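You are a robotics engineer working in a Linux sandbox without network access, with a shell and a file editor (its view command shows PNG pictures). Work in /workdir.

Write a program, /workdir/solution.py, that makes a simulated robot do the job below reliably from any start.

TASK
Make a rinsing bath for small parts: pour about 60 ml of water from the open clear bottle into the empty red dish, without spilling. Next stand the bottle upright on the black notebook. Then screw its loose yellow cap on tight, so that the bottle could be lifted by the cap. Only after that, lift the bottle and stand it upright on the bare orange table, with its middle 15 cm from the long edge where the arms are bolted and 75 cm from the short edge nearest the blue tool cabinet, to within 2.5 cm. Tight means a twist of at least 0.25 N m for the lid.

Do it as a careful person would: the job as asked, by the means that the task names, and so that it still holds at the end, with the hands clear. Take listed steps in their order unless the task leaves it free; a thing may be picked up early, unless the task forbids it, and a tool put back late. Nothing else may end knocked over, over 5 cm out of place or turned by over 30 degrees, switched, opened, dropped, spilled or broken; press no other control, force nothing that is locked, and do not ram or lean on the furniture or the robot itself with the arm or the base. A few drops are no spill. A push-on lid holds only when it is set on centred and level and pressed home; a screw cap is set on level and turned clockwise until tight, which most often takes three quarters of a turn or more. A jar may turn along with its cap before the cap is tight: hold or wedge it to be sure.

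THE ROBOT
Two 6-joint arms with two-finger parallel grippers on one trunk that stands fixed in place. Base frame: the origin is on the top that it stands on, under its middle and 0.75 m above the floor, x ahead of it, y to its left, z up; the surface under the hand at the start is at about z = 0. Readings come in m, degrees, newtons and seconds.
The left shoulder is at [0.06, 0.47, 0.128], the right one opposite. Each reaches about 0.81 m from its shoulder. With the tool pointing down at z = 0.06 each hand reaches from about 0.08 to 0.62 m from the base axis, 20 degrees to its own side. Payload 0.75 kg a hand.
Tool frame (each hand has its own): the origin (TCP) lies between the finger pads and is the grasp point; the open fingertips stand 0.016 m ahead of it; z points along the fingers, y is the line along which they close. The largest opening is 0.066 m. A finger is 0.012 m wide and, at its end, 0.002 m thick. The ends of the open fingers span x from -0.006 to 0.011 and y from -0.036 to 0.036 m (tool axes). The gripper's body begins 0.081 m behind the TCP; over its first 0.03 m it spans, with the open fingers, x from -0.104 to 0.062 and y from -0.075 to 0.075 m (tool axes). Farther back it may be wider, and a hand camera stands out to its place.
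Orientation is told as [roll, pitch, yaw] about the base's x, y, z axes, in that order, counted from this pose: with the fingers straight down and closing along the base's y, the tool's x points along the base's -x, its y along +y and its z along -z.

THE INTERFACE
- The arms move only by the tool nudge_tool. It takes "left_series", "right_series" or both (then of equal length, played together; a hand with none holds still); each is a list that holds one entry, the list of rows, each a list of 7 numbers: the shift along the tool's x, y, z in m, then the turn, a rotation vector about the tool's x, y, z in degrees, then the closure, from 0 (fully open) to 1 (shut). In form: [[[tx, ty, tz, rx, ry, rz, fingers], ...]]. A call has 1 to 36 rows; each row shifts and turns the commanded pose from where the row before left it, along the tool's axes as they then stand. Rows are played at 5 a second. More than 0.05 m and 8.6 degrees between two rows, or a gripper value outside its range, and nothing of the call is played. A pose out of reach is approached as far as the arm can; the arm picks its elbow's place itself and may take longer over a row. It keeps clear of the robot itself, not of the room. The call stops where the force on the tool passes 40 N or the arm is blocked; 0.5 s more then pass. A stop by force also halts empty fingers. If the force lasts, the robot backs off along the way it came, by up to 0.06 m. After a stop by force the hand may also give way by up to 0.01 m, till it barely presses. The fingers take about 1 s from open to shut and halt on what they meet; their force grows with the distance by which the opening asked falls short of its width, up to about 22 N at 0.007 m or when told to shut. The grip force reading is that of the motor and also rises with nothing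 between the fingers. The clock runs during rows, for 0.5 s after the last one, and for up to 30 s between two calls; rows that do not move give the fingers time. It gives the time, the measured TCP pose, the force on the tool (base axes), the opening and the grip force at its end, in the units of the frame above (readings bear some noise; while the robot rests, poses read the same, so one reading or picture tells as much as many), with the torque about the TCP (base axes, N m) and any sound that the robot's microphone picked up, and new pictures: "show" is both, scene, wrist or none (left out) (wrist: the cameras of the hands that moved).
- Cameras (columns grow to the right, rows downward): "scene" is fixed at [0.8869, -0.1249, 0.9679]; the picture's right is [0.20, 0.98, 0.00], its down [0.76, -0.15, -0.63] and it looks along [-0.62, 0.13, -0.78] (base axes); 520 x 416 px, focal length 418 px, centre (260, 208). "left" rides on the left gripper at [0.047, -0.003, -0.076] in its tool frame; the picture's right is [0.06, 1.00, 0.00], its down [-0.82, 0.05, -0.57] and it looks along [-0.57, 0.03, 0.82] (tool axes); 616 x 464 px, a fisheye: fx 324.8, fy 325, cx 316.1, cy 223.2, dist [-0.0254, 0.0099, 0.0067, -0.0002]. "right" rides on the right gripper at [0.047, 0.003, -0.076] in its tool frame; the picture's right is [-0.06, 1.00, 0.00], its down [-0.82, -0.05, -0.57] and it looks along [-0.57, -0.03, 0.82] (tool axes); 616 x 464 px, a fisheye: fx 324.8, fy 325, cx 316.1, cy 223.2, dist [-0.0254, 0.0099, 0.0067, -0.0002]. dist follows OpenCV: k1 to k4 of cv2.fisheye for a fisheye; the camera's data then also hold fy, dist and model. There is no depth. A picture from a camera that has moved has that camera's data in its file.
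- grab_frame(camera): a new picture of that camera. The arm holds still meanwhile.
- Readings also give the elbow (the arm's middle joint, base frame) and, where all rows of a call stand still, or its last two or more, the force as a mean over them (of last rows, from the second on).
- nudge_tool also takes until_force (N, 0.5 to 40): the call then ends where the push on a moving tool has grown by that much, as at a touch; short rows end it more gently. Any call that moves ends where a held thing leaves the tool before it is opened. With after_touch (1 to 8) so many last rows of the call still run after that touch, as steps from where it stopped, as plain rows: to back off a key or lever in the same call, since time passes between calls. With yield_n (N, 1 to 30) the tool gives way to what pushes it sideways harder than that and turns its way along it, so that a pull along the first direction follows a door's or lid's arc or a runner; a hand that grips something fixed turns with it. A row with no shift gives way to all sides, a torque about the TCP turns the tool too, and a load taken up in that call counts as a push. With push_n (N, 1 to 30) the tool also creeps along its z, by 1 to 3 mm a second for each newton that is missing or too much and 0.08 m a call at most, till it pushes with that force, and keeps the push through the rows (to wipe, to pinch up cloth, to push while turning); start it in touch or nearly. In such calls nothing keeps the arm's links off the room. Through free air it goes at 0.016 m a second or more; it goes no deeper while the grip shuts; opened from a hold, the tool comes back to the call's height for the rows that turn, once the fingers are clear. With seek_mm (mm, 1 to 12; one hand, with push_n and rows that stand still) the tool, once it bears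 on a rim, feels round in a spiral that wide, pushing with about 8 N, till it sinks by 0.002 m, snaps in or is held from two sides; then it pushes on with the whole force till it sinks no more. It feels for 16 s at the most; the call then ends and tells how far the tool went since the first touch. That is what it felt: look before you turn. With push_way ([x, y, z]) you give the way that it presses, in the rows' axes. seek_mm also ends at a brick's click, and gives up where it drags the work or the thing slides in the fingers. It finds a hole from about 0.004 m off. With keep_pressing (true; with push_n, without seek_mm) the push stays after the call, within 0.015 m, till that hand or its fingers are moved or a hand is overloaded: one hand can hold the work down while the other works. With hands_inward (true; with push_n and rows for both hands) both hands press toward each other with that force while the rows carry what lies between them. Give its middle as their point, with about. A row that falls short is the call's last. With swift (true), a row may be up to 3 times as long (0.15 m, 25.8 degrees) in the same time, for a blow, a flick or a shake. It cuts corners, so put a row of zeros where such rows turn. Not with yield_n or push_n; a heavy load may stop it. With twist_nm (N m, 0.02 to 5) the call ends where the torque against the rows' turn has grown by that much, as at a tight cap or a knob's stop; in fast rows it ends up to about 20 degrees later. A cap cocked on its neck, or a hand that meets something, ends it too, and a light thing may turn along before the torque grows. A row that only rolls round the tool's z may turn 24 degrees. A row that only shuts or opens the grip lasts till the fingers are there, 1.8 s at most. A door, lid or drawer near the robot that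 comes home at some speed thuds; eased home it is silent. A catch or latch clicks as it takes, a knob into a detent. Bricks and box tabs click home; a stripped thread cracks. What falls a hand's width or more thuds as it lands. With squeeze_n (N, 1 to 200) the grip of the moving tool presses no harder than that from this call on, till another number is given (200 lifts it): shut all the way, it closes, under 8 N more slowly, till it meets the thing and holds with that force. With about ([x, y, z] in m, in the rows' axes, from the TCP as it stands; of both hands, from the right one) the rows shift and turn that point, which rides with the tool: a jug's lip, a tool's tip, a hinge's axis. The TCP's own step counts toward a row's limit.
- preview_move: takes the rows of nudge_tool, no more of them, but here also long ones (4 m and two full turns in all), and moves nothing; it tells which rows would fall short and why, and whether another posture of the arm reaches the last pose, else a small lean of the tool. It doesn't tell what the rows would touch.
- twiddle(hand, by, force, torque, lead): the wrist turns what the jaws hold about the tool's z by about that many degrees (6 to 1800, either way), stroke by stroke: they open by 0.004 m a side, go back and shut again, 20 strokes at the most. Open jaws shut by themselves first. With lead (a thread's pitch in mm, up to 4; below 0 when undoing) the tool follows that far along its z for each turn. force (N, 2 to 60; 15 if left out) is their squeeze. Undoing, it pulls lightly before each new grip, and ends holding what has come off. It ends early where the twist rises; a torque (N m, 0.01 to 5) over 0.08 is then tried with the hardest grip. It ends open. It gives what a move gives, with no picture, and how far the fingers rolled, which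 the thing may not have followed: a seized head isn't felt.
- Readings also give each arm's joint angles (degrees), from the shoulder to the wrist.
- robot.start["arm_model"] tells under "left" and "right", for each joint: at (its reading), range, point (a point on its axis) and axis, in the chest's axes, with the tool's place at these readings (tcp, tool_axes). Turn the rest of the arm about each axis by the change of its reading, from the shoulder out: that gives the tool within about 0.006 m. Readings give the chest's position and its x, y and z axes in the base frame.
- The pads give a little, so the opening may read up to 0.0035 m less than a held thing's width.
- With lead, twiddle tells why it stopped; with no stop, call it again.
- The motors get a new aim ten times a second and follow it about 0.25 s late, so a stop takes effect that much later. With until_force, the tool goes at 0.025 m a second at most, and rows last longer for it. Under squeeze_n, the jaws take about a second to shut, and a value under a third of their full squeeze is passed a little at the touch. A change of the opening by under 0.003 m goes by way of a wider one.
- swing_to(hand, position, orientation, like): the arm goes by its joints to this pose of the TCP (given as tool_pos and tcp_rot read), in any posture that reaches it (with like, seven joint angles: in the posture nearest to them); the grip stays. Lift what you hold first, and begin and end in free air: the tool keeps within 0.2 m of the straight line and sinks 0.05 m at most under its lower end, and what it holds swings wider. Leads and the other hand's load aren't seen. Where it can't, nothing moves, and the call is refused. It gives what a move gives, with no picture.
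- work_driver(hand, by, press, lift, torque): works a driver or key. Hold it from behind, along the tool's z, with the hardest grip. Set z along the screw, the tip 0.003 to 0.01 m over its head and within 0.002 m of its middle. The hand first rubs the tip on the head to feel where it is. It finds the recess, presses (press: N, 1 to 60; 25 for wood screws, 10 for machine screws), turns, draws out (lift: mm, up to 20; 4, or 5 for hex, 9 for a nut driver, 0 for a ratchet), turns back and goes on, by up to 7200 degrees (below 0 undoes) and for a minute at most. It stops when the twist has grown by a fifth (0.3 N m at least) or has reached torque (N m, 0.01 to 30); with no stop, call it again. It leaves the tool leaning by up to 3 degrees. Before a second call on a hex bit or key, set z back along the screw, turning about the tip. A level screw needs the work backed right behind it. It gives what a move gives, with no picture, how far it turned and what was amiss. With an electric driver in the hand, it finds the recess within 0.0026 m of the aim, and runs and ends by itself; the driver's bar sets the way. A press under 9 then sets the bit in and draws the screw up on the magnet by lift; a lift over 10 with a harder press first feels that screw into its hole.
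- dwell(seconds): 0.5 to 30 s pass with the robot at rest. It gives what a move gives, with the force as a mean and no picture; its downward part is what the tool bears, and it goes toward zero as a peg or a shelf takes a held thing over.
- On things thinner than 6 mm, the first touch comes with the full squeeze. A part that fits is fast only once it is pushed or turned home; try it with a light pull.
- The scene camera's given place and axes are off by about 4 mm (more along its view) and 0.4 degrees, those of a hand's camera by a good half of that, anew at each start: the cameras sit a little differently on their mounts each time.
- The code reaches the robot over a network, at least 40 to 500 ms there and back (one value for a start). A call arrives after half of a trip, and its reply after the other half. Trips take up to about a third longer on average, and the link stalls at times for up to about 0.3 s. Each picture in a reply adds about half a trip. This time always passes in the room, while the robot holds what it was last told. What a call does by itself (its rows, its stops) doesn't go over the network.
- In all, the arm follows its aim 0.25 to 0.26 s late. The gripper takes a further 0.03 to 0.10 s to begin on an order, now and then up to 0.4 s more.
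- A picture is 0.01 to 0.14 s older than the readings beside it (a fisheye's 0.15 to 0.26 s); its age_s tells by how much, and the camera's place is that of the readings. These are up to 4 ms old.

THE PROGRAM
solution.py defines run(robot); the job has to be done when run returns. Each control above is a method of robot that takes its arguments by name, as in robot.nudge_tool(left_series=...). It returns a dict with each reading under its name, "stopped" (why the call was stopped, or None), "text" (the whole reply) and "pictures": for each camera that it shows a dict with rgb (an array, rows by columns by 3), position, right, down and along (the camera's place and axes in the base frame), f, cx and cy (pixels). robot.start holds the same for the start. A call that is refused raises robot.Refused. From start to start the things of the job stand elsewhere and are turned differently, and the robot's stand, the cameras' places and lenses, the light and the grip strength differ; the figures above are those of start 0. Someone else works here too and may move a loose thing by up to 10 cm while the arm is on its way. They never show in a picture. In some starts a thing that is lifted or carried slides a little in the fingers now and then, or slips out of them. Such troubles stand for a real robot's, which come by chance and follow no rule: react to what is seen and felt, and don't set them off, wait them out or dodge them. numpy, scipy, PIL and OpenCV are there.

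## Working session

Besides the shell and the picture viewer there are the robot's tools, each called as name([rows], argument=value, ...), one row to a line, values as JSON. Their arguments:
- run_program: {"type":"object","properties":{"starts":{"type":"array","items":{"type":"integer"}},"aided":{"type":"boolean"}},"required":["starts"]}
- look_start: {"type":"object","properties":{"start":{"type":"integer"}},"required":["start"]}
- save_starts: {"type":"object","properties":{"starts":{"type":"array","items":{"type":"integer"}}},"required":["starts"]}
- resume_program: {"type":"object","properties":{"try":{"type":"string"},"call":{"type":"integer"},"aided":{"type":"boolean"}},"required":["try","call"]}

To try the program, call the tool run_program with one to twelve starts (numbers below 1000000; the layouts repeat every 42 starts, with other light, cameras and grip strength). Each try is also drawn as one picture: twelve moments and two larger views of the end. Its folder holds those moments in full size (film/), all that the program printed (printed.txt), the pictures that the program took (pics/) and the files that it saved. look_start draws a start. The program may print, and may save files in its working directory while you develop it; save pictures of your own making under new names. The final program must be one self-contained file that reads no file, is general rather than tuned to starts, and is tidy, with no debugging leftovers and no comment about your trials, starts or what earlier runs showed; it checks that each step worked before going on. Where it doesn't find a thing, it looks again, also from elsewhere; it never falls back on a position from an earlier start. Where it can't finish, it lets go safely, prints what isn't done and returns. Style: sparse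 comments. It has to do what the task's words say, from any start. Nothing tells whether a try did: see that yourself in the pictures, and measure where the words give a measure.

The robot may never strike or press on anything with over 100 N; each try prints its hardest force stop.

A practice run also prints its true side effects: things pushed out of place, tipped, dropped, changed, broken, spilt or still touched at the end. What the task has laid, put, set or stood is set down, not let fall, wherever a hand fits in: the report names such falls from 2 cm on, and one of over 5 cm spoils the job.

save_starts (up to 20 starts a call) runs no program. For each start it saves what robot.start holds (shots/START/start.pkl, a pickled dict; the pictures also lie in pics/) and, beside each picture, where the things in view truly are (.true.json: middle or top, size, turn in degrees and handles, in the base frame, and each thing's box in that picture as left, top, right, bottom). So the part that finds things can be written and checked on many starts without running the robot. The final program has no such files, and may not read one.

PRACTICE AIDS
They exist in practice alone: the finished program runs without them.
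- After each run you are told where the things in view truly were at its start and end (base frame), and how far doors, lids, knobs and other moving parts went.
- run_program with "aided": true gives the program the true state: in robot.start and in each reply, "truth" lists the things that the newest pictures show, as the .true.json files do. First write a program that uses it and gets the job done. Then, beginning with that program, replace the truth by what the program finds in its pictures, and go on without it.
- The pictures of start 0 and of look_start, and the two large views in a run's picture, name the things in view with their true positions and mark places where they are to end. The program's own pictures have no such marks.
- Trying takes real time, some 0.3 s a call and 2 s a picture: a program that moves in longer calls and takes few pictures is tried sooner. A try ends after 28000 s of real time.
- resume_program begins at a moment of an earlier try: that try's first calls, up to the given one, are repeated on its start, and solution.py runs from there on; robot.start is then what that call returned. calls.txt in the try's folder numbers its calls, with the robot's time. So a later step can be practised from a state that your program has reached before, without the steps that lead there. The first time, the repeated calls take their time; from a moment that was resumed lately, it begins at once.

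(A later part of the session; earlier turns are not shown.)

```bash
cd /workdir; cat src/f_job.py
```

```text
# ---------------------------------------------------------------- the job

VOLUME = 60.0
FROM_LONG_EDGE, FROM_SHORT_EDGE = 0.15, 0.75
TIGHT = 0.25

# Places of the hand for looking: distance and bearing from the shoulder, height, pitch and roll.
LOOKOUTS = [(0.22, 15, 0.33, 103, 0), (0.2, 35, 0.29, 105, 0), (0.33, 25, 0.33, 90, -140), (0.28, 55, 0.35, 100, -60),
            (0.24, 75, 0.33, 100, 60), (0.22, 82, 0.35, 100, 0), (0.2, 100, 0.37, 100, 0)]
CORNER_LOOKOUTS = [(0.33, -95, 0.33, 100, 0), (0.34, -88, 0.28, 92, 0)]
SENTRY = np.array([0.2, -0.07, 0.3])  # where the left hand looks on from, above the bottle's height
LANE = 0.175  # lower down it comes in along this x, between the pole and the rover
TRAVEL_HEIGHT, CARRY_HEIGHT = 0.3, 0.095
GRIP_HEIGHT, GRIP_PITCH = 0.086, 20.0  # just above the centre of mass, so that a slip rights the bottle and does not tip it
PRESS, SNUG = 31.0, 0.16
RIM_ABOVE_RING = 0.0125


class Job:
    def __init__(self, robot):
        JOB.append(self)  #D
        self.arm, self.eye = Arm(robot, 'right'), Arm(robot, 'left')
        self.places, self.goal = {}, None
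        self.sentry, self.sighted, self.doubted = None, {}, {}
        self.held, self.taken_from = None, None
        self.hold, self.label, self.cap_in_hand = None, None, None
        self.fingertip, self.overshoot = FINGERTIP, np.zeros(3)
        self.capped = self.troubled = False

    # ---- looking

    def lookout(self, radius, heading, z, down, roll):
        arm = self.arm
        return np.minimum(arm.facing(arm.polar(radius, heading, z), down, roll), arm.range[:, 1] + arm.offset - 2)

    def overlook(self, point):
        arm = self.arm
        far = norm(flat(point - arm.shoulder))
        radius = np.clip(far, 0.2, 0.3)
        down = min(np.degrees(np.arctan2(0.33 - point[2], far - radius)) + 10, 105)
        return self.lookout(radius, bearing(point - arm.shoulder), 0.33, down, 0)

    def look_from(self, q):
        self.arm.follow(self.arm.arc(q))
        return self.arm.look()

    def locate(self, name):
        tag('locate ' + name)  #D
        find, middle, _ = THINGS[name]
        near = self.places.get(name, middle)[:3]
        for q in [self.overlook(near)] + [self.lookout(*place) for place in LOOKOUTS]:
            view = self.look_from(q)
            found = find(view, near, 0.2)
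            if found is None:
                found = find(view, near, 0.024)
            if found is not None and norm(found[:3] - near) > 0.03:
                found = find(self.look_from(self.overlook(found[:3])), found[:3], 0.03)
            if found is not None:
                self.places[name] = found
                return found
        raise Failed(f'the {name} is not to be seen')

    def pinpoint(self, fit, guess, rolls, by_size):
        """Place of a thing under the hand, from pictures at several rolls. Also trues up the camera's mount."""
        arm, rows, sides = self.arm, [[0, 0, 0, 0 if by_size else 3, 0]], [[0]]
        for angle in rolls:
            arm.follow(arm.roll(angle))
            arm.settle(2, 0.004)
            view = self.look()
            found = fit(view, guess)
            if found is None:
                raise Failed('a thing under the hand went out of sight')
            axes = np.linalg.svd((found - view.c)[None])[2] * [[0.3 if by_size else 0], [1], [1]]
            rows.append(np.c_[axes, -axes @ arm.R[:, :2]])
            sides.append(axes @ found)
        x, misfit = np.linalg.lstsq(np.vstack(rows), np.concatenate(sides), rcond=None)[:2]
        note('pinpoint', x, np.sqrt(misfit))  #D
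        if misfit[0] > 0.002 ** 2 or abs(x[2] - guess[2]) > 0.012:
            raise Failed('the pictures of a thing under the hand disagree')
        arm.mount = (arm.mount[0] + [x[3], x[4], 0], arm.mount[1])
        return x[:3]

    def look(self):
        arm = self.arm
        view = arm.look()
        if self.held == 'cap':
            view.hide(arm.p + (self.cap_in_hand + CAP * [1.04, 1.04, -1]) @ arm.R.T)
        return view

    def survey(self):
        tag('survey')  #D
        arm, shots = self.arm, []
        for place in CORNER_LOOKOUTS[:1] + LOOKOUTS:
            arm.follow(arm.arc(self.lookout(*place)))
            shots.append(arm.picture())
        self.places = calibrate(arm, shots[1:])
        long = self.table_edge(shots[-2], LOOKOUTS[:3:-1], arm.shoulder + [-0.17, 0.25, 0], 180)
        short = self.table_edge(shots[0], CORNER_LOOKOUTS[::-1], arm.shoulder + [0, -0.5, 0], -90)
        self.goal = np.linalg.solve([long[1], short[1], UP],
                                    [long[0] @ long[1] - FROM_LONG_EDGE, short[0] @ short[1] - FROM_SHORT_EDGE, 0])
        note('goal', self.goal)  #D

    def table_edge(self, shot, lookouts, near, facing):
        edge = find_table_edge(View(shot[0], *self.arm.camera(shot[1])), flat(near), facing)
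        for place in lookouts:
            edge = edge or find_table_edge(self.look_from(self.lookout(*place)), flat(near), facing)
        if edge is None:
            raise Failed('an edge of the table is not to be seen')
        return edge

    # ---- the left hand's camera, which sees what the carried bottle hides from the right one

    def move_eye(self, q):
        eye = self.eye
        if np.abs(eye.goal - q).max() > 0.1:
            folded = [np.r_[b[0], eye.home[1:]] for a, b in ((eye.goal, q), (q, eye.goal)) if abs(a[0] - eye.home[0]) < 20]
            eye.follow(eye.arc(*folded, q))

    def sight(self, *names):
        """Find things, and note how they look from the sentry's place, to tell later whether they have been moved."""
        for name in names:
            self.locate(name)
        tag('sight')  #D
        self.arm.follow(self.arm.arc(self.arm.home))
        ahead = np.mean([self.places[name][:3] for name in names], 0) - SENTRY
        down = np.degrees(np.arctan2(-ahead[2], norm(ahead[:2]))) + 11
        self.sentry = self.eye.solve(SENTRY, tool_axes(bearing(ahead), down), self.eye.home)
        self.move_eye(self.sentry)
        view, book = self.eye.look(), self.places['notebook']
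        self.sighted['notebook'] = find_book(view, book[:3], 0.048, [book[5]], (0, 1, 2, 5))
        if 'dish' in names:
            self.sighted['dish'] = find_dish(view, self.places['dish'][:3], 0.06)
        note('sighted', {n: None if f is None else (f - self.places[n]).round(3) for n, f in self.sighted.items()})  #D
        self.move_eye(self.eye.home)

    def check_place(self, name, fit):
        before, place = self.sighted[name], self.places[name]
        # A thing that was in doubt once and has been found in the same place since needs no second look.
        if before is None or norm((self.doubted.get(name, np.inf) - place)[:2]) < 0.01:
            return
        # Only coming by the same way does the hand end in the same place.
        self.move_eye(self.eye.home)
        self.move_eye(self.sentry)
        now = fit(self.eye.look(), before)
        note('moved', name, None if now is None else (now - before).round(3))  #D
        if now is None or norm((now - before)[:2]) > 0.012:
            self.doubted[name] = place
            raise Failed(f'the {name} is not where it was seen')

    def watch(self, dish):
        eye = self.eye
        for down, distance in ((50, 0.22), (44, 0.24), (38, 0.26), (36, 0.28), (36, 0.31), (36, 0.35), (36, 0.4)):
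            heading = -np.degrees(np.arccos(np.clip((dish[0] - LANE) / distance, -0.8, 0.8)))
            R = tool_axes(heading, down)
            q = eye.solve(dish - way(heading) * distance + UP * 0.58 * distance - R @ eye.mount[0], R, eye.home)
            if eye.margin(q) > 4:
                break
        self.move_eye(q)

    def gauge(self, near):
        """The dish's middle as the left hand sees it, and the water in it."""
        view = self.eye.look()
        rim = find_dish(view, near, 0.06, 0.03)
        if rim is None:
            raise Failed('the dish is not to be seen from the left hand')
        return rim[:3], water_in(view, rim)

    # ---- the bottle

    def swing(self, p, R, swing=3.0):
        """Carry the bottle to a pose, keeping it away from the arm's own shoulder."""
        arm = self.arm
        p0, R0 = arm.aim
        middle = arm.outside((p0 + p) / 2, 0.22 if norm(p - p0) > 0.1 else 0)
        arm.follow(arm.line([(middle, R0 @ turn(turn_of(R0.T @ R) / 2)), (p, R)], 0.015, swing))

    def see_hold(self):
        """Look how the bottle sits in the fingers. False if it has slid too far to be tilted."""
        arm = self.arm
        if arm.width < 0.045:
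            raise Failed('the bottle has slipped out of the fingers')
        self.hold = self.label.hold(arm.look(), arm.p, arm.R) or (SHOULDER_HEIGHT, 0.0, self.hold[2])
        height, depth, pitch = self.hold
        return height < GRIP_HEIGHT + 0.018 and depth < 0.01 and abs(pitch - GRIP_PITCH) < 18

    def upright(self, foot):
        """The tool's pose with the held bottle upright on a point."""
        height, depth, pitch = self.hold
        heading = bearing(self.arm.pose(self.arm.sideways(foot + UP * height, pitch))[1][:, 2])
        return foot + UP * height - way(heading) * depth, tool_axes(heading, pitch)

    def find_bottle(self):
        """Middle of the bottle's foot."""
        name = 'cap' if self.capped else 'bottle'
        neck = self.locate(name)
        height = RING_HEIGHT + 0.004 * self.capped + (BOOK_TOP - 0.003 * self.capped) * self.on_notebook(neck, 0)
        if abs(neck[2] - height) > 0.008:
            neck[2] = height
            neck = self.locate(name)
        return neck - UP * RING_HEIGHT

    def take_bottle(self):
        arm, foot = self.arm, self.find_bottle()
        tag('take bottle')  #D
        find = find_cap_side if self.capped else find_ring_side
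        grasp = arm.sideways(foot + UP * GRIP_HEIGHT, GRIP_PITCH)
        R = arm.pose(grasp)[1]
        heading = bearing(R[:, 2])
        arm.follow(arm.arc(arm.solve(foot - way(heading) * 0.1 + UP * 0.29, tool_axes(heading, 30), grasp)))
        for back in (0.08, 0.0):
            arm.go(foot - way(heading) * back + UP * (RING_HEIGHT + 0.006 * self.capped - R[2] @ arm.mount[0]), R, 0.015)
            arm.settle()
            neck = find(arm.look(), foot + UP * RING_HEIGHT)
            if neck is None:
                raise Failed('the bottle is not where it was seen')
            foot = foot + flat(neck - foot)
        arm.go(foot + UP * 0.15, step=0.008)
        arm.settle()
        arm.go(foot + UP * GRIP_HEIGHT, step=0.006)
        arm.settle(1, 0.003)
        arm.grip(1)
        if not 0.055 < arm.width < 0.0645:
            raise Failed('the fingers did not close on the bottle')
        self.held, self.taken_from, self.hold = 'bottle', foot, (GRIP_HEIGHT, 0.0, GRIP_PITCH)
        self.label = Label(arm.look(), arm.p, arm.R, self.hold)
        for lift, step in ((0.03, 0.005), (CARRY_HEIGHT, 0.01)):
            arm.go(foot + UP * (self.hold[0] + lift), step=step)
            if not self.see_hold() or self.hold[0] > GRIP_HEIGHT + 0.012:
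                raise Failed('the bottle has slid in the fingers')

    def raise_bottle(self):
        arm = self.arm
        heading = bearing(arm.aim[1][:, 1]) - 90
        self.swing(flat(arm.aim[0]) + UP * (self.hold[0] + CARRY_HEIGHT), tool_axes(heading, self.hold[2]))
        self.see_hold()

    def bring_bottle(self, foot):
        self.swing(*self.upright(flat(foot) + UP * CARRY_HEIGHT))
        self.see_hold()
        self.arm.go(*self.upright(foot + UP * 0.04), step=0.01, swing=3)
        self.arm.settle()

    def stand_bottle(self, foot):
        arm = self.arm
        self.see_hold()
        arm.go(*self.upright(foot + UP * 0.02), step=0.006, swing=2)
        if not arm.touch_down(0.1):
            raise Failed('the bottle met nothing to stand on')
        arm.go(arm.aim[0] + UP * 0.004)
        self.places['cap' if self.capped else 'bottle'] = foot + UP * RING_HEIGHT
        self.let_go()

    def let_go(self):
        """Open the hand, and take it up and away from what stands between or under its fingers."""
        arm = self.arm
        if arm.closure:
            arm.grip(0)
        self.held = None
        p, R = arm.aim
        if R[2, 2] > -0.95 and p[2] < RING_HEIGHT:
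            heading = bearing(R[:, 2])
            arm.go(p - R[:, 2] * 0.06, step=0.008)
            arm.go(flat(p) - way(heading) * 0.09 + UP * TRAVEL_HEIGHT, tool_axes(heading, 35))
        elif p[2] < 0.15:
            arm.go(p + UP * 0.03, step=0.008)
            arm.follow(arm.arc(arm.facing(flat(p) + UP * 0.17), arm.facing(flat(p) + UP * TRAVEL_HEIGHT)))
        elif p[2] < TRAVEL_HEIGHT - 0.02:
            arm.go(flat(p) + UP * (TRAVEL_HEIGHT - 0.015), step=0.01)

    # ---- pouring

    def tilt(self, *tilts, swing=3.0):
        """Tilt the bottle with its mouth over the dish and its foot clear of the table."""
        dish, (height, depth, pitch) = self.places['dish'][:3], self.hold
        heading = bearing(dish - self.arm.shoulder) + 75
        spot = flat(dish) - way(heading) * (BOTTLE_HEIGHT - height + 0.015)
        for tilt in tilts:
            z = 0.098 + depth + height * max(np.cos(np.radians(tilt)) - 0.2, 0) * 1.25
            self.swing(spot + UP * z, tool_axes(heading, pitch + tilt), swing)

    def pour(self):
        arm = self.arm
        self.sight('notebook', 'dish')
        self.take_bottle()
        tag('pour')  #D
        self.tilt(15, 45)
        self.check_place('dish', fit_dish)
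        self.tilt(66)
        arm.settle()
        self.watch(self.places['dish'][:3])
        first, volume = self.gauge(self.places['dish'][:3])
        tilt, before = 78.0, self.hold
        while volume < VOLUME - 4:
            if not self.see_hold():
                raise Failed('the bottle has slid in the fingers')
            if tilt > 105:
                raise Failed('no water comes')
            if np.all(np.abs(np.subtract(self.hold, before)) < [0.005, 0.005, 5]):
                self.hold = before
            else:
                tilt, before = min(tilt, 78.0), self.hold
            self.tilt(tilt, swing=2)
            arm.wait(float(np.clip((VOLUME - volume) / 8, 0.5, 3)))
            note('TILT', tilt)  #D
            self.tilt(tilt - 7, swing=2)
            arm.wait(4)
            earlier, (middle, volume) = volume, self.gauge(first)
            note('VOLUME', round(volume, 1))  #D
            if norm(middle - first) > 0.015:
                raise Failed('the dish has moved')
            # The same dip again would give half as much as the last, and each degree more some 14 ml.
            tilt += np.clip((0.85 * (VOLUME - volume) - 0.5 * (volume - earlier)) / 14, 0.1, 1.5)
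        self.volume = volume  #D
        self.raise_bottle()

    # ---- the notebook

    def spot_on_notebook(self):
        """A point well inside its cover, as far from the rover and as easy to reach as may be."""
        book = self.places['notebook']
        spots = placed(book, grid([0, 0, 0], [0.012, 0.032, 0], 0.004))
        crowded = np.maximum(spots[:, 1] - self.goal[1] + 0.07, 0)
        radius = norm((spots - self.arm.shoulder)[:, :2])
        far = np.maximum(radius - 0.42, 0) + 3 * np.maximum(radius - 0.45, 0)
        edge = np.maximum(0.044 - (BOOK_HALF - np.abs((spots - book[:3]) @ Rz(book[5]))[:, :2]).min(1), 0)
        return spots[np.argmin(crowded + far + 2 * edge + 0.3 * norm(spots - book[:3]))]

    def on_notebook(self, foot, margin):
        book = self.places['notebook']
        note('on book', (foot - book[:3]) @ Rz(book[5]))  #D
        return np.all(np.abs((foot - book[:3]) @ Rz(book[5]))[:2] < BOOK_HALF - margin)

    def stands_on_notebook(self, margin):
        self.locate('notebook')
        return self.on_notebook(self.find_bottle(), margin)

    def stand_on_notebook(self):
        if not self.held:
            self.sight('notebook')
            self.take_bottle()
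        tag('notebook')  #D
        self.move_eye(self.eye.home)
        self.bring_bottle(self.spot_on_notebook())
        self.check_place('notebook', fit_book)
        self.stand_bottle(self.spot_on_notebook())
        self.move_eye(self.eye.home)
        if not self.stands_on_notebook(0.025):
            raise Failed('the bottle is not well on the notebook')

    # ---- the cap

    def take_cap(self):
        arm = self.arm
        cap = self.locate('cap')
        tag('take cap')  #D
        arm.follow(arm.arc(*(arm.facing(arm.outside(cap, 0.185) + UP * z) for z in (0.25, 0.15, 0.07))))
        arm.settle(1, 0.004)
        cap = find_cap(arm.look(), cap, 0.03, range(3))
        if cap is None:
            raise Failed('the cap is not where it was seen')
        cap = self.pinpoint(fit_cap, cap, (70, -70, 0), by_size=True)
        arm.descend(cap + UP * (FINGERTIP + 0.011))
        cap = self.centre_on_cap(cap)
        arm.grip(0.38)
        if not arm.touch_down(0.025, 0.001):
            raise Failed('the fingers did not meet the table')
        self.fingertip = arm.p[2] - cap[2]
        note('TIP', self.fingertip)  #D
        arm.descend(cap + UP * (self.fingertip + 0.006))
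        cap = self.centre_on_cap(cap)
        arm.creep_to(cap[2] + self.fingertip + 0.0016)
        arm.grip(1)
        if not 0.027 < arm.width < 0.034:
            raise Failed('the fingers did not close on the cap')
        self.held, self.taken_from, self.cap_in_hand = 'cap', cap, (cap - arm.p) @ arm.R
        self.see_cap()
        arm.go(arm.aim[0] + UP * 0.03, step=0.008)
        if self.see_cap() > 0.002 or abs(self.cap_in_hand[0]) > 0.004:
            raise Failed('the cap has slid in the fingers')
        arm.follow(arm.arc(arm.facing(cap + UP * 0.17), arm.facing(flat(cap) + UP * TRAVEL_HEIGHT)))

    def centre_on_cap(self, cap):
        arm = self.arm
        for _ in range(3):
            cap = fit_cap(arm.look(), cap)
            if cap is None:
                raise Failed('the cap is not where it was seen')
            note('cap in hand', (cap - arm.p) @ arm.R)  #D
            if norm(flat(cap - arm.p)) < 0.001:
                break
            arm.steer(cap)
        return cap

    def held_cap(self):
        return self.arm.p + self.arm.R @ self.cap_in_hand

    def see_cap(self, on_neck=False):
        """Look how the cap sits in the fingers. Gives how far it has slid since the last look."""
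        arm, before = self.arm, self.held_cap()
        if arm.width < 0.027:
            raise Failed('the cap has slipped out of the fingers')
        seen = fit_cap_top(arm.look(), before, arm.R.T[1:], 0.45) if on_neck else fit_cap(arm.look(), before, reach=14)
        note('SEE CAP', None if seen is None else np.round((seen - arm.p) @ arm.R * 1000, 1))  #D
        if seen is None:
            raise Failed('the cap is not to be seen in the fingers')
        self.cap_in_hand = (seen - arm.p) @ arm.R
        return norm(seen - before)

    def put_cap_on(self):
        arm, ring = self.arm, self.places['bottle']
        tag('seat cap')  #D
        arm.follow(arm.arc(arm.facing(arm.over(ring, ring[2] + 0.09), roll=80)))
        arm.settle(1, 0.004)
        slid = self.see_cap()
        for attempt in range(4):
            ring = find_ring(self.look(), ring, 0.03)
            if ring is None:
                raise Failed('the bottle is not where it was seen')
            arm.go(ring + UP * (0.045 + self.cap_in_hand[2]), step=0.01)
            ring = self.pinpoint(fit_ring, ring, (80, -40, -160), by_size=False)
            self.places['bottle'][:2] = ring[:2]
            tag('on neck')  #D
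            if max(slid, self.see_cap()) > 0.0015 or attempt:
                self.level_cap(ring)
            if self.seat_cap(ring) and self.run_cap_down():
                return
            arm.go(arm.over(arm.aim[0], ring[2] + 0.085), step=0.008)
            self.see_cap()
        raise Failed('the cap does not go on')

    def level_cap(self, ring):
        """Press the cap on the neck's rim, off its middle, which sets it level in the fingers."""
        arm = self.arm
        note('LEVEL')  #D
        arm.descend(ring + UP * (RIM_ABOVE_RING + 0.007) + arm.R @ ([0, 0.006, 0] - self.cap_in_hand))
        if arm.touch_down(0.015, 0.0015):
            arm.press(15)
        arm.look()  #D
        arm.ease()
        arm.go(ring + UP * (0.045 + self.cap_in_hand[2]), step=0.008)
        self.see_cap()

    def seat_cap(self, ring):
        arm = self.arm
        arm.descend(ring + UP * (RIM_ABOVE_RING + 0.006) - arm.R @ self.cap_in_hand)
        seen = fit_ring(self.look(), ring, (0, 1), 5)
        ring = ring if seen is None else seen
        arm.steer(ring - arm.R @ self.cap_in_hand)
        return self.feel_for_neck(ring) and arm.touch_down(0.012, 0.0015)

    def feel_for_neck(self, ring):
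        """Lower the cap lightly, rolling it to and fro so that it can slide on the rim, until it drops over the neck."""
        arm, tries = self.arm, 0
        give = (arm.levers()[:, 2] ** 2 / STIFFNESS).sum()
        for i in range(40):
            miss = ring - self.held_cap()
            note('FEEL', tries, np.round(-miss * 1000, 1), round((arm.p - arm.aim[0])[2] / give, 1))  #D
            if -miss[2] < RIM_ABOVE_RING - 0.0045 + 0.0003 * min(tries, 5):
                return True
            bearing_down = (arm.p - arm.aim[0])[2] > 5 * give
            tries += bearing_down
            arm.coax(miss + way(tries // 4 * 137) * min(tries // 4, 3) * 0.0005)
            goal = arm.solve(arm.aim[0] - UP * 0.001 * (not bearing_down), arm.aim[1])
            arm.follow([np.r_[goal[:5], -160 + 4 * (-1) ** i]])
        return False

    def run_cap_down(self):
        """Turn the seated cap by most of a turn. False, with the cap turned back, if the thread did not draw it down."""
        arm = self.arm
        tag('screw')  #D
        arm.press(14)
        self.see_cap(on_neck=True)
        seated = self.places['cap'] = self.held_cap()
        self.held, self.capped = None, True
        for angle in (-60, 45, 150):
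            arm.follow(arm.roll(angle, 5))
            arm.press(14)
        self.see_cap(on_neck=True)
        self.places['cap'] = self.held_cap()
        note('HEIGHT', np.round((self.places['cap'] - self.places['bottle']) * 1000, 1), round((seated - self.held_cap())[2] * 1000, 1), arm.twist)  #D
        if (seated - self.held_cap())[2] < 0.0012:
            arm.follow(arm.roll(-172, 5))
            self.held, self.capped = 'cap', False
        arm.ease()
        if self.capped:
            arm.grip(0)
        return self.capped

    def centre_over_cap(self, roll):
        arm, cap = self.arm, self.places['cap']
        arm.trim[:] = 0
        arm.go(flat(arm.aim[0]) + UP * max(arm.aim[0][2], cap[2] + 0.065), step=0.008)
        arm.follow(arm.arc(arm.facing(cap + UP * 0.065, roll=roll), swing=8))
        for half in (0.027, 0.003, 0.003):
            cap = find_cap(arm.look(), cap, half)
            if cap is None:
                raise Failed('the cap is not to be seen on the bottle')
            self.places['cap'] = cap
            if half > 0.01:
                arm.descend(cap + UP * (CAP_HEIGHT + self.fingertip + 0.008))
            elif norm(flat(cap - arm.p)) < 0.001:
                break
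            arm.steer(cap)

    def twist_home(self, roll):
        """Turn the cap with the fingertips pressed on its top, which also holds the bottle on the notebook. Gives the twist."""
        arm, twists = self.arm, []
        self.centre_over_cap(roll)
        arm.grip(0.64)
        note('DOWN')  #D
        if not arm.touch_down(0.022):
            raise Failed('the fingers did not meet the cap')
        arm.look()  #D
        while np.sum(np.array(twists) > SNUG) < 4 and arm.goal[5] < 130:
            angle = 12 if not twists else 7 if twists[-1] > SNUG else 20
            if not (arm.press(PRESS) and arm.play(arm.roll(arm.goal[5] + angle, 3))):
                break
            twists.append(arm.twist)
        arm.ease()
        note('TWIST', roll, twists, (arm.reply['stopped'] or '')[:60])  #D
        arm.look()  #D
        note('UP')  #D
        arm.go(arm.aim[0] + UP * 0.02, step=0.004)
        arm.grip(0)
        return max(np.convolve(twists + [0], [0.5, 0.5]))

    def tighten(self):
        tag('tighten')  #D
        for roll, margin in zip((-18, 20, -55, -18, 60, -100), np.linspace(0.07, 0.04, 6)):
            twist = self.twist_home(roll)
            self.twist = (roll, twist)  #D
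            if twist > TIGHT + margin:
                self.places['cap'][2] = BOOK_TOP + RING_HEIGHT
                return
        raise Failed('the cap is not tight')

    def close(self):
        if self.troubled and not self.stands_on_notebook(0.012):
            self.stand_on_notebook()
        if not self.capped:
            self.take_cap()
            self.put_cap_on()
        self.tighten()

    def carry(self):
        self.take_bottle()
        tag('carry')  #D
        self.bring_bottle(self.goal - self.overshoot)
        self.stand_bottle(self.goal - self.overshoot)
        miss = flat(self.find_bottle() - self.goal)
        note('END', miss, self.goal)  #D
        if norm(miss) > 0.014:
            self.overshoot += miss * min(0.7, 0.012 / norm(miss))
            raise Failed('the bottle is not at its place')

    # ---- after a mishap

    def recover(self):
        """Put back what the hand still holds, and take both hands clear."""
        tag('recover')  #D
        arm, self.troubled = self.arm, True
        if self.held:
            arm.grip(1)
        if self.held == 'bottle' and arm.width > 0.045:
            if norm(flat(arm.aim[0] - self.taken_from)) > 0.02:
                self.raise_bottle()
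                self.move_eye(self.eye.home)
                self.bring_bottle(self.taken_from)
            self.stand_bottle(self.taken_from)
        elif self.held == 'cap' and arm.width > 0.02:
            cap = self.places['cap'] = self.taken_from
            if norm(flat(arm.aim[0] - cap)) > 0.02:
                arm.go(arm.over(arm.aim[0], TRAVEL_HEIGHT), step=0.01)
                arm.follow(arm.arc(*(arm.facing(cap + UP * z) for z in (TRAVEL_HEIGHT, 0.17))))
            arm.follow(arm.arc(arm.facing(cap + UP * (self.cap_in_hand[2] + 0.015)), step=0.01))
            arm.touch_down(0.04, 0.001)
        self.let_go()
        self.move_eye(self.eye.home)

    def set_down(self):
        """Last resort: lower what the hand holds straight down and let go of it."""
        if self.held and self.arm.width > 0.02:
            self.arm.touch_down(0.35)
        self.let_go()


def run(robot):
    job = Job(robot)
    steps = [('look over the table', job.survey),
             ('pour the water into the dish', job.pour),
             ('stand the bottle on the notebook', job.stand_on_notebook),
             ('screw the cap on tight', job.close),
             ('stand the bottle at its place on the table', job.carry)]
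    troubles = []
    while steps and len(troubles) < 6:  #D
    #R while steps and len(troubles) < 8:
        try:
            if troubles:
                job.recover()
            steps[0][1]()
            steps, troubles = steps[1:], []
        except (Failed, robot.Refused) as trouble:
            troubles.append(trouble)
            print('*', TAG[0], trouble); note('FAILED', trouble); job.arm.look()  #D
    if not steps:
        job.arm.play(job.arm.arc(job.arm.home))
        print('ok', round(job.volume), job.twist[0], round(job.twist[1], 3))  #D
        return
    for release in (job.recover, job.set_down):
        with suppress(Failed, robot.Refused):
            release()
    print(f"Not done: {'; '.join(what for what, _ in steps)} ({troubles[-1]}).")
```

```bash
cd /workdir; cat src/a_base.py src/b_arm.py
```

```text
"""Pour 60 ml into the dish, cap the bottle on the notebook, then stand it at its place on the table."""
from contextlib import suppress

import cv2
import numpy as np
from scipy.ndimage import gaussian_filter1d
from scipy.optimize import least_squares
from scipy.spatial.transform import Rotation
import pickle  #D
np.set_printoptions(precision=4, suppress=True, linewidth=250)  #D
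NOTES = []; TAG = ['']; JOB = []  #D
def tag(t):  #D
    TAG[0] = t; note('==', t); j = JOB[0]  #D
    state = {k: v for k, v in vars(j).items() if k not in ('arm', 'eye', 'label')}  #D
    arms = [{k: v for k, v in vars(a).items() if k not in ('robot', 'reply')} for a in (j.arm, j.eye)]  #D
    with open('state.pkl', 'ab') as f: pickle.dump((t, max(j.arm.reply['t'], j.eye.reply['t']), state, arms, j.label and vars(j.label)), f)  #D
def note(*a):  #D
    if not NOTES: NOTES.append(open('notes.txt', 'w'))  #D
    print(*a, file=NOTES[0], flush=True)  #D

UP = np.array([0.0, 0.0, 1.0])


class Failed(Exception):
    pass


# ---------------------------------------------------------------- geometry

def turn(v):
    """Rotation matrix of a rotation vector in degrees."""
    return cv2.Rodrigues(np.radians(np.asarray(v, float)))[0]


def turn_of(R):
    return Rotation.from_matrix(R).as_rotvec(degrees=True)


def Ry(a):
    return turn([0, a, 0])


def Rz(a):
    return turn([0, 0, a])


def tool_axes(heading, down, roll=0.0):
    return Rz(heading) @ Ry(90 + down) @ Rz(roll)


def way(heading):
    return Rz(heading)[:, 0]


def bearing(v):
    return np.degrees(np.arctan2(v[1], v[0]))


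def wrap(a):
    return (a + 180) % 360 - 180


def norm(v):
    return np.linalg.norm(v, axis=-1)


def flat(v):
    return np.array([v[0], v[1], 0.0])


def circle(radius, z=0.0, n=72):
    a = np.linspace(0, 2 * np.pi, n, endpoint=False)
    return np.stack([radius * np.cos(a), radius * np.sin(a), np.full(n, z)], -1)


def grid(centre, half, step):
    axes = [c + np.arange(-h, h + 1e-9, step) if h else [c] for c, h in zip(centre, half)]
    return np.stack(np.meshgrid(*axes, indexing='ij'), -1).reshape(-1, 3)


def robust_fit(residual, x, scale, rounds=5):
    x = np.array(x, float)
    for _ in range(rounds):
        r = residual(x)
        J = np.stack([(residual(x + 1e-5 * e) - r) / 1e-5 for e in np.eye(len(x))], 1)
        w = 1 / np.sqrt(1 + (r / scale) ** 2)
        x -= np.linalg.lstsq(J * w[:, None], r * w, rcond=None)[0]
    return x


# ---------------------------------------------------------------- arms

UPPER_ARM = np.array([0.0595, 0.0, 0.3])
FOREARM, HAND, WRIST_REACH = 0.3, 0.1997, 0.598
OPEN, FINGERTIP = 0.066, 0.016
STIFFNESS = np.array([100, 200, 400, 30, 60, 10.4])  # N m per radian
MOVING_JOINTS = [0, 1, 3, 4, 5, 6]


def camera_pose(picture):
    axes = np.array([picture['right'], picture['down'], picture['along']], float).T
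    return np.array(picture['position'], float), Rotation.from_matrix(axes).as_matrix()


class Arm:
    """Moves one arm by aims in joint space, corrected for its joint offsets and its sag."""

    def __init__(self, robot, side):
        self.robot, self.side = robot, side
        model = robot.start['arm_model'][side]
        self.shoulder = np.array(model['point'][1]) + robot.start['chest position']
        self.range = np.array(model['range'])[MOVING_JOINTS]
        self.offset, self.lift = np.zeros(6), 0.0
        self.read(robot.start)
        self.closure = 0.0
        self.closure = 0.0 if self.width > 0.063 else 1.0 if self.reply[side + '_grip_force'] > 5 else 1 - self.width / 0.066  #D
        p, R = self.forward(self.q)
        c, axes = camera_pose(robot.start['pictures'][side]) if side in robot.start['pictures'] else camera_pose(robot.grab_frame(camera=side)['pictures'][side])  #D
        #R c, axes = camera_pose(robot.start['pictures'][side])
        self.read_mount = self.mount = (R.T @ (c - p), R.T @ axes)
        self.home = self.q.copy()
        self.resync()

    def forward(self, q):
        swing = Rz(q[0])
        fore = swing @ Ry(q[1] + q[2])
        R = fore @ Rz(q[3]) @ Ry(q[4]) @ Rz(q[5])
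        return self.shoulder + swing @ Ry(q[1]) @ UPPER_ARM + fore[:, 2] * FOREARM + R[:, 2] * HAND, R

    def inverse(self, p, R, near):
        wrist = p - R[:, 2] * HAND - self.shoulder
        far, upper = norm(wrist), norm(UPPER_ARM)

        def corner(a, b):
            return np.degrees(np.arccos(np.clip((a * a + far * far - b * b) / (2 * a * far), -1, 1)))

        lean = np.degrees(np.arccos(wrist[2] / far))
        q2 = lean - corner(upper, FOREARM) - np.degrees(np.arctan2(UPPER_ARM[0], UPPER_ARM[2]))
        fore = lean + corner(FOREARM, upper)
        M = (Rz(bearing(wrist)) @ Ry(fore)).T @ R
        a, b, c = bearing(M[:, 2]), np.degrees(np.arccos(np.clip(M[2, 2], -1, 1))), bearing([-M[2, 0], M[2, 1]])
        steps = [wrap(np.array(w) - near[3:]) for w in ((a, b, c), (a + 180, -b, c + 180))]
        return np.r_[bearing(wrist), q2, fore - q2, near[3:] + min(steps, key=lambda s: np.abs(s).sum())]

    def pose(self, q):
        p, R = self.forward(q)
        return p + UP * self.lift, R

    def solve(self, p, R, near=None):
        return self.inverse(p - UP * self.lift, R, self.goal if near is None else near)

    def facing(self, p, down=90.0, roll=0.0):
        """Joint angles with the tool at p, pointing away from the shoulder and down."""
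        heading = bearing(p - self.shoulder)
        return self.solve(p, tool_axes(heading, down, roll), np.array([heading, 0, 90, 0, 100, roll]))

    def sideways(self, p, down):
        """Joint angles with the tool at p, turned to the left far enough for the wrist to stay off the shoulder."""
        radial = bearing(p - self.shoulder)
        for heading in radial + np.arange(40, 120, 5):
            if norm(flat(p - self.shoulder) - way(heading) * HAND) > 0.16:
                break
        return self.solve(p, tool_axes(heading, down), np.array([radial, 0, 130, 100, 80, -120]))

    def polar(self, radius, heading, z):
        return flat(self.shoulder) + way(heading) * radius + UP * z

    def outside(self, p, radius):
        """The point, moved out from the shoulder if it is nearer than so far."""
        out = flat(p - self.shoulder)
        return p + out * max(radius / norm(out) - 1, 0)

    def over(self, p, z):
        """The point at a height, or as high as the upright tool reaches there."""
        reach = np.sqrt(max(WRIST_REACH ** 2 - norm(flat(p - self.shoulder)) ** 2, 0)) + self.shoulder[2] - HAND
        return flat(p) + UP * np.clip(reach, z - 0.025, z)

    def margin(self, q):
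        """Degrees left to the nearest joint limit."""
        q = q - self.offset
        return min(np.minimum(q - self.range[:, 0], self.range[:, 1] - q).min(), q[2] - 20)

    def read(self, reply):
        self.reply = reply
        R = Rotation.from_euler('xyz', reply[self.side + '_tcp_rot'], degrees=True).as_matrix() @ Ry(180)
        joints = np.array(reply[self.side + '_joint angles'])[MOVING_JOINTS]
        self.q = self.inverse(np.array(reply[self.side + '_tool_pos']), R, joints)
        self.width = reply[self.side + '_width']
        self.force = np.array(reply.get(self.side + '_mean force', reply[self.side + '_ft_force']))
        self.load, self.twist = self.force[2], reply[self.side + '_ft_torque'][2]
        self.p, self.R = self.pose(self.q + self.offset)

    def resync(self):
        self.sent, self.goal, self.trim = self.q.copy(), self.q + self.offset, np.zeros(6)

    @property
    def aim(self):
        return self.pose(self.goal)

    def line(self, poses, step=0.03, swing=6.0):
        q, (p0, R0), path = self.goal, self.aim, []
        for p1, R1 in poses:
            spin = turn_of(R0.T @ R1)
            n = max(1, int(np.ceil(max(norm(p1 - p0) / step, norm(spin) / swing) - 1e-6)))
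            for u in np.arange(1, n + 1) / n:
                q = self.solve(p0 + (p1 - p0) * u, R0 @ turn(spin * u), q)
                path.append(q)
            p0, R0 = p1, R1
        return path

    def arc(self, *stations, step=0.03, swing=7.0):
        path = []
        for a, b in zip((self.goal,) + stations, stations):
            poses = [self.forward(a + (b - a) * u) for u in np.linspace(0, 1, 9)]
            n = 8 * max(max(norm(s[0] - r[0]) / step, norm(turn_of(r[1].T @ s[1])) / swing)
                        for r, s in zip(poses, poses[1:]))
            n = int(max(n, np.abs(b - a).max() / (1.5 * swing))) + 1
            path += [a + (b - a) * i / n for i in range(1, n + 1)]
        return path

    def play(self, path):
        """Follow a path of joint angles. False if the robot stopped on the way."""
        if min(self.margin(q) for q in path) < -1:
            note('LIMIT', [q for q in path if self.margin(q) < -1][0])  #D
            raise Failed('a pose is out of reach')
        for first in range(0, len(path), 36):
            goals = path[first:first + 36]
            sent = [q - self.offset + self.trim for q in goals]
            poses = [self.forward(q) for q in [self.sent] + sent]
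            rows = [np.r_[R0.T @ (p1 - p0), turn_of(R0.T @ R1), self.closure].tolist()
                    for (p0, R0), (p1, R1) in zip(poses, poses[1:])]
            self.read(self.robot.nudge_tool(**{self.side + '_series': [rows]}))
            self.goal, self.sent = goals[-1], sent[-1]
            self.say('  .', len(rows))  #D
            if self.reply['stopped']:
                self.resync()
                return False
            if 'out of reach' in self.reply['text']:
                self.anchor()
                raise Failed('a pose is out of reach')
        return True

    def anchor(self):
        """Command the pose that the arm stands in, after a row that fell short by an unknown amount."""
        position, orientation, joints = (self.reply[self.side + key] for key in ('_tool_pos', '_tcp_rot', '_joint angles'))
        self.resync()
        self.read(self.robot.swing_to(hand=self.side, position=position, orientation=orientation, like=joints))
        self.say('  . anchor')  #D

    def follow(self, path):
        if not self.play(path):
            raise Failed('the arm was stopped on its way')

    def go(self, p, R=None, step=0.03, swing=6.0):
        self.follow(self.line([(p, self.aim[1] if R is None else R)], step, swing))

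    def learn(self, share=1.0):
        self.trim = np.clip(self.trim + share * (self.goal - self.offset - self.q), -4, 4)

    def settle(self, tries=2, within=0.0015):
        for _ in range(tries):
            p, R = self.aim
            if norm(p - self.p) < within and norm(turn_of(self.R.T @ R)) < 0.6:
                break
            self.learn()
            self.play([self.goal])

    def levers(self):
        """How far the tool goes for a radian of each joint."""
        p = self.forward(self.q)[0]
        return np.array([self.forward(self.q + np.degrees(1e-4) * e)[0] - p for e in np.eye(6)]) / 1e-4

    def coax(self, miss, within=0.0005):
        """Wind up the base and the wrist, which move in jerks, against a level miss. False if there is none."""
        levers = self.levers()[[0, 4], :2]
        short = np.linalg.solve(levers.T, miss[:2]) * norm(levers)
        step = np.sign(short) * np.maximum(0.6 * np.abs(short), 0.0005) * (np.abs(short) > within)
        self.trim[[0, 4]] += np.degrees(step / norm(levers))
        return step.any()

    def steer(self, p):
        for _ in range(20):
            if not self.coax(p - self.p):
                break
            self.follow([self.goal])

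    def descend(self, p):
        """Bring the upright tool down closely to p, learning on the way how far it trails."""
        self.go(p + UP * 0.026, step=0.008)
        for above in (0.02, 0.015, 0.011, 0.007, 0.004):
            self.learn(np.array([0.6, 1, 0.4, 0.6, 0.6, 0.6]))
            self.go(p + UP * above, step=0.003)
        self.learn(0.5)
        self.go(p, step=0.002)
        self.steer(p)

    def roll(self, angle, swing=8.0):
        return self.arc(np.r_[self.goal[:5], angle], swing=swing)

    def touch_down(self, depth, step=0.002):
        """Go down until the tool stops following or bears on something. False if it met nothing."""
        heights, loads, span = [self.p[2]], [self.load], round(0.006 / step)
        for _ in range(int(depth / step)):
            if not self.play(self.line([(self.aim[0] - UP * step, self.aim[1])])):
                return True
            if len(heights) >= span and heights[-span] - self.p[2] < 0.0026:
                return True
            if self.load > max(15, np.median(loads[-5:]) + 7):
                return True
            heights.append(self.p[2])
            loads.append(self.load)
        return False

    def creep_to(self, height):
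        for _ in range(20):
            if self.p[2] > height:
                self.go(self.aim[0] - UP * 0.0008)

    def press(self, newtons):
        """Wind up the shoulder and the elbow until the tool bears about so much in its place. False if the robot stopped."""
        for _ in range(7):
            levers = self.levers()[1:3] - self.levers()[4]
            # Friction makes the shoulder read too much and the elbow too little.
            short = newtons + np.array([3, -3]) - levers @ self.force / levers[:, 2]
            note('    short', short.round(1))  #D
            if np.all(np.abs(short) < [2, 5]):
                break
            self.trim[1:3] -= np.degrees(levers[:, 2] * np.clip(short * [0.9, 0.5], -12, 12) / STIFFNESS[1:3])
            if not self.play([self.goal] * 4):
                return False
        return True

    def ease(self):
        self.trim[1:3] = 0
        self.play([self.goal] * 2)

    def grip(self, closure):
        self.closure = closure
        self.play([self.goal])

    def wait(self, seconds):
        self.read(self.robot.dwell(seconds=seconds))

    def picture(self):
        """A new picture and the joint angles at which it was taken."""
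        reply = self.robot.grab_frame(camera=self.side)  #D
        picture = reply['pictures'][self.side]  #D
        #R picture = self.robot.grab_frame(camera=self.side)['pictures'][self.side]
        c, axes = camera_pose(picture)
        R = axes @ self.read_mount[1].T
        self.q = self.inverse(c - R @ self.read_mount[0], R, self.q)
        self.p, self.R = self.pose(self.q + self.offset)
        self.keep(picture, reply.get('truth'))  #D
        return picture, self.q

    def camera(self, q):
        p, R = self.pose(q + self.offset)
        return p + R @ self.mount[0], R @ self.mount[1]

    def look(self):
        picture, q = self.picture()
        return View(picture, *self.camera(q), self.width)

    def keep(self, picture, truth):  #D
        with open('log.pkl', 'ab') as f: pickle.dump(dict(side=self.side, pic=picture, q=self.q, cam=self.camera(self.q), p=self.p, R=self.R, truth=truth, closure=self.closure, width=self.width, tag=TAG[0], t=self.reply['t'], offset=self.offset, lift=self.lift, mount=self.mount), f)  #D
        NOTES.append(0) if NOTES else note('start')  #D
        note('  pic', len(NOTES) - 2, self.side, *[(t['name'][-6:], t['centre'], t.get('yaw'), t.get('tilt')) for t in truth or [] if t['name'] in ('water bottle', 'lid')])  #D

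    def say(self, *tag):  #D
        d = self.reply; p, R = self.aim; s = self.side  #D
        extra = [l for l in d['text'].split('\n') if not l.startswith(('left_', 'right_', 'chest', 't:', 'right joints', 'left joints', 'stops so far'))]  #D
        note(*tag, s[0], 't', d['t'], 'p', self.p, 'e', np.round((p - self.p) * 1000, 1), np.round(turn_of(R @ self.R.T), 1), 'q', self.q.round(1), 'F', d[s + '_ft_force'], 'Tz', d[s + '_ft_torque'][2], 'S', '[0 0 0]', 'lag', (self.sent - self.q).round(2), 'w', self.width, d[s + '_grip_force'], d['stopped'] or '', *extra)  #D
```

```bash
cd /workdir; cat dev/build.py dev/ed.py dev/s.py; ls runs/047_start235; grep -n "FEEL" runs/047_start235/*.txt | head -5
```

```text
import sys,glob,re
files=sorted(glob.glob('/workdir/src/*.py')); extra=[a for a in sys.argv[1:] if a.endswith('.py')]
s=''.join(open(f).read() for f in files+extra)
if 'final' in sys.argv:
    s='\n'.join(re.sub(r'#R ','',l) for l in s.split('\n') if not l.rstrip().endswith('#D'))
    s=re.sub(r'\n{4,}','\n\n\n',s); s=re.sub(r'\n{3,}( +\S)',r'\n\n\1',s); s=re.sub(r'\n\n(# -{20})',r'\n\n\n\1',s); s=re.sub(r'\n{4,}','\n\n\n',s); s=s.rstrip()+'\n'
compile(s,'solution.py','exec'); open('/workdir/solution.py','w').write(s); print(len(s.split('\n')),'lines')
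def sub(f,a,b):
    f='/workdir/'+f; s=open(f).read(); assert s.count(a)>=1,(f,a); open(f,'w').write(s.replace(a,b,1))
def cut(f,a,b,new):
    """replace from the start of a up to (not including) b"""
    f='/workdir/'+f; s=open(f).read(); i=s.index(a); j=s.index(b,i+len(a)); open(f,'w').write(s[:i]+new+s[j:])
"""s.py prefix : one-line summary per start"""
import sys,glob,re,numpy as np
for d in sorted(glob.glob(f'runs/{sys.argv[1]}_*'),key=lambda s:int(s.split('start')[1])):
    t=open(d+'/notes.txt').read()
    f=lambda k:re.findall(r'^'+k+r' ?(.*)$',t,re.M)
    v=[float(x) for x in f('VOLUME')]
    g=[np.round(np.array(x.strip('[] ').split()[:2],float)*1000).astype(int) for x in f('goal')]
    print(d[5:],'goal',*g,'vol',[x for x in v if x][-4:],'run',[x.split(']')[1].strip() for x in f('HEIGHT')],'lev',len(f('LEVEL')),'feel',len(f('FEEL')),'tw',[re.sub(r'0\.|,','',x)[:45].strip() for x in f('TWIST')],'stops',t.count('stopped in row'))
calls.txt
film
film.png
log.pkl
notes.txt
pics
printed.txt
solution.py
state.pkl
runs/047_start235/notes.txt:653:FEEL 0 [-0.5  0.3 20. ] 1.6
runs/047_start235/notes.txt:655:FEEL 0 [-0.7  0.1 20. ] 2.7
runs/047_start235/notes.txt:657:FEEL 0 [-0.1  0.5 19.6] 3.3
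runs/047_start235/notes.txt:659:FEEL 0 [-0.7  0.1 17.1] 1.7
runs/047_start235/notes.txt:661:FEEL 0 [ 0.7  0.4 16.4] 2.1
```

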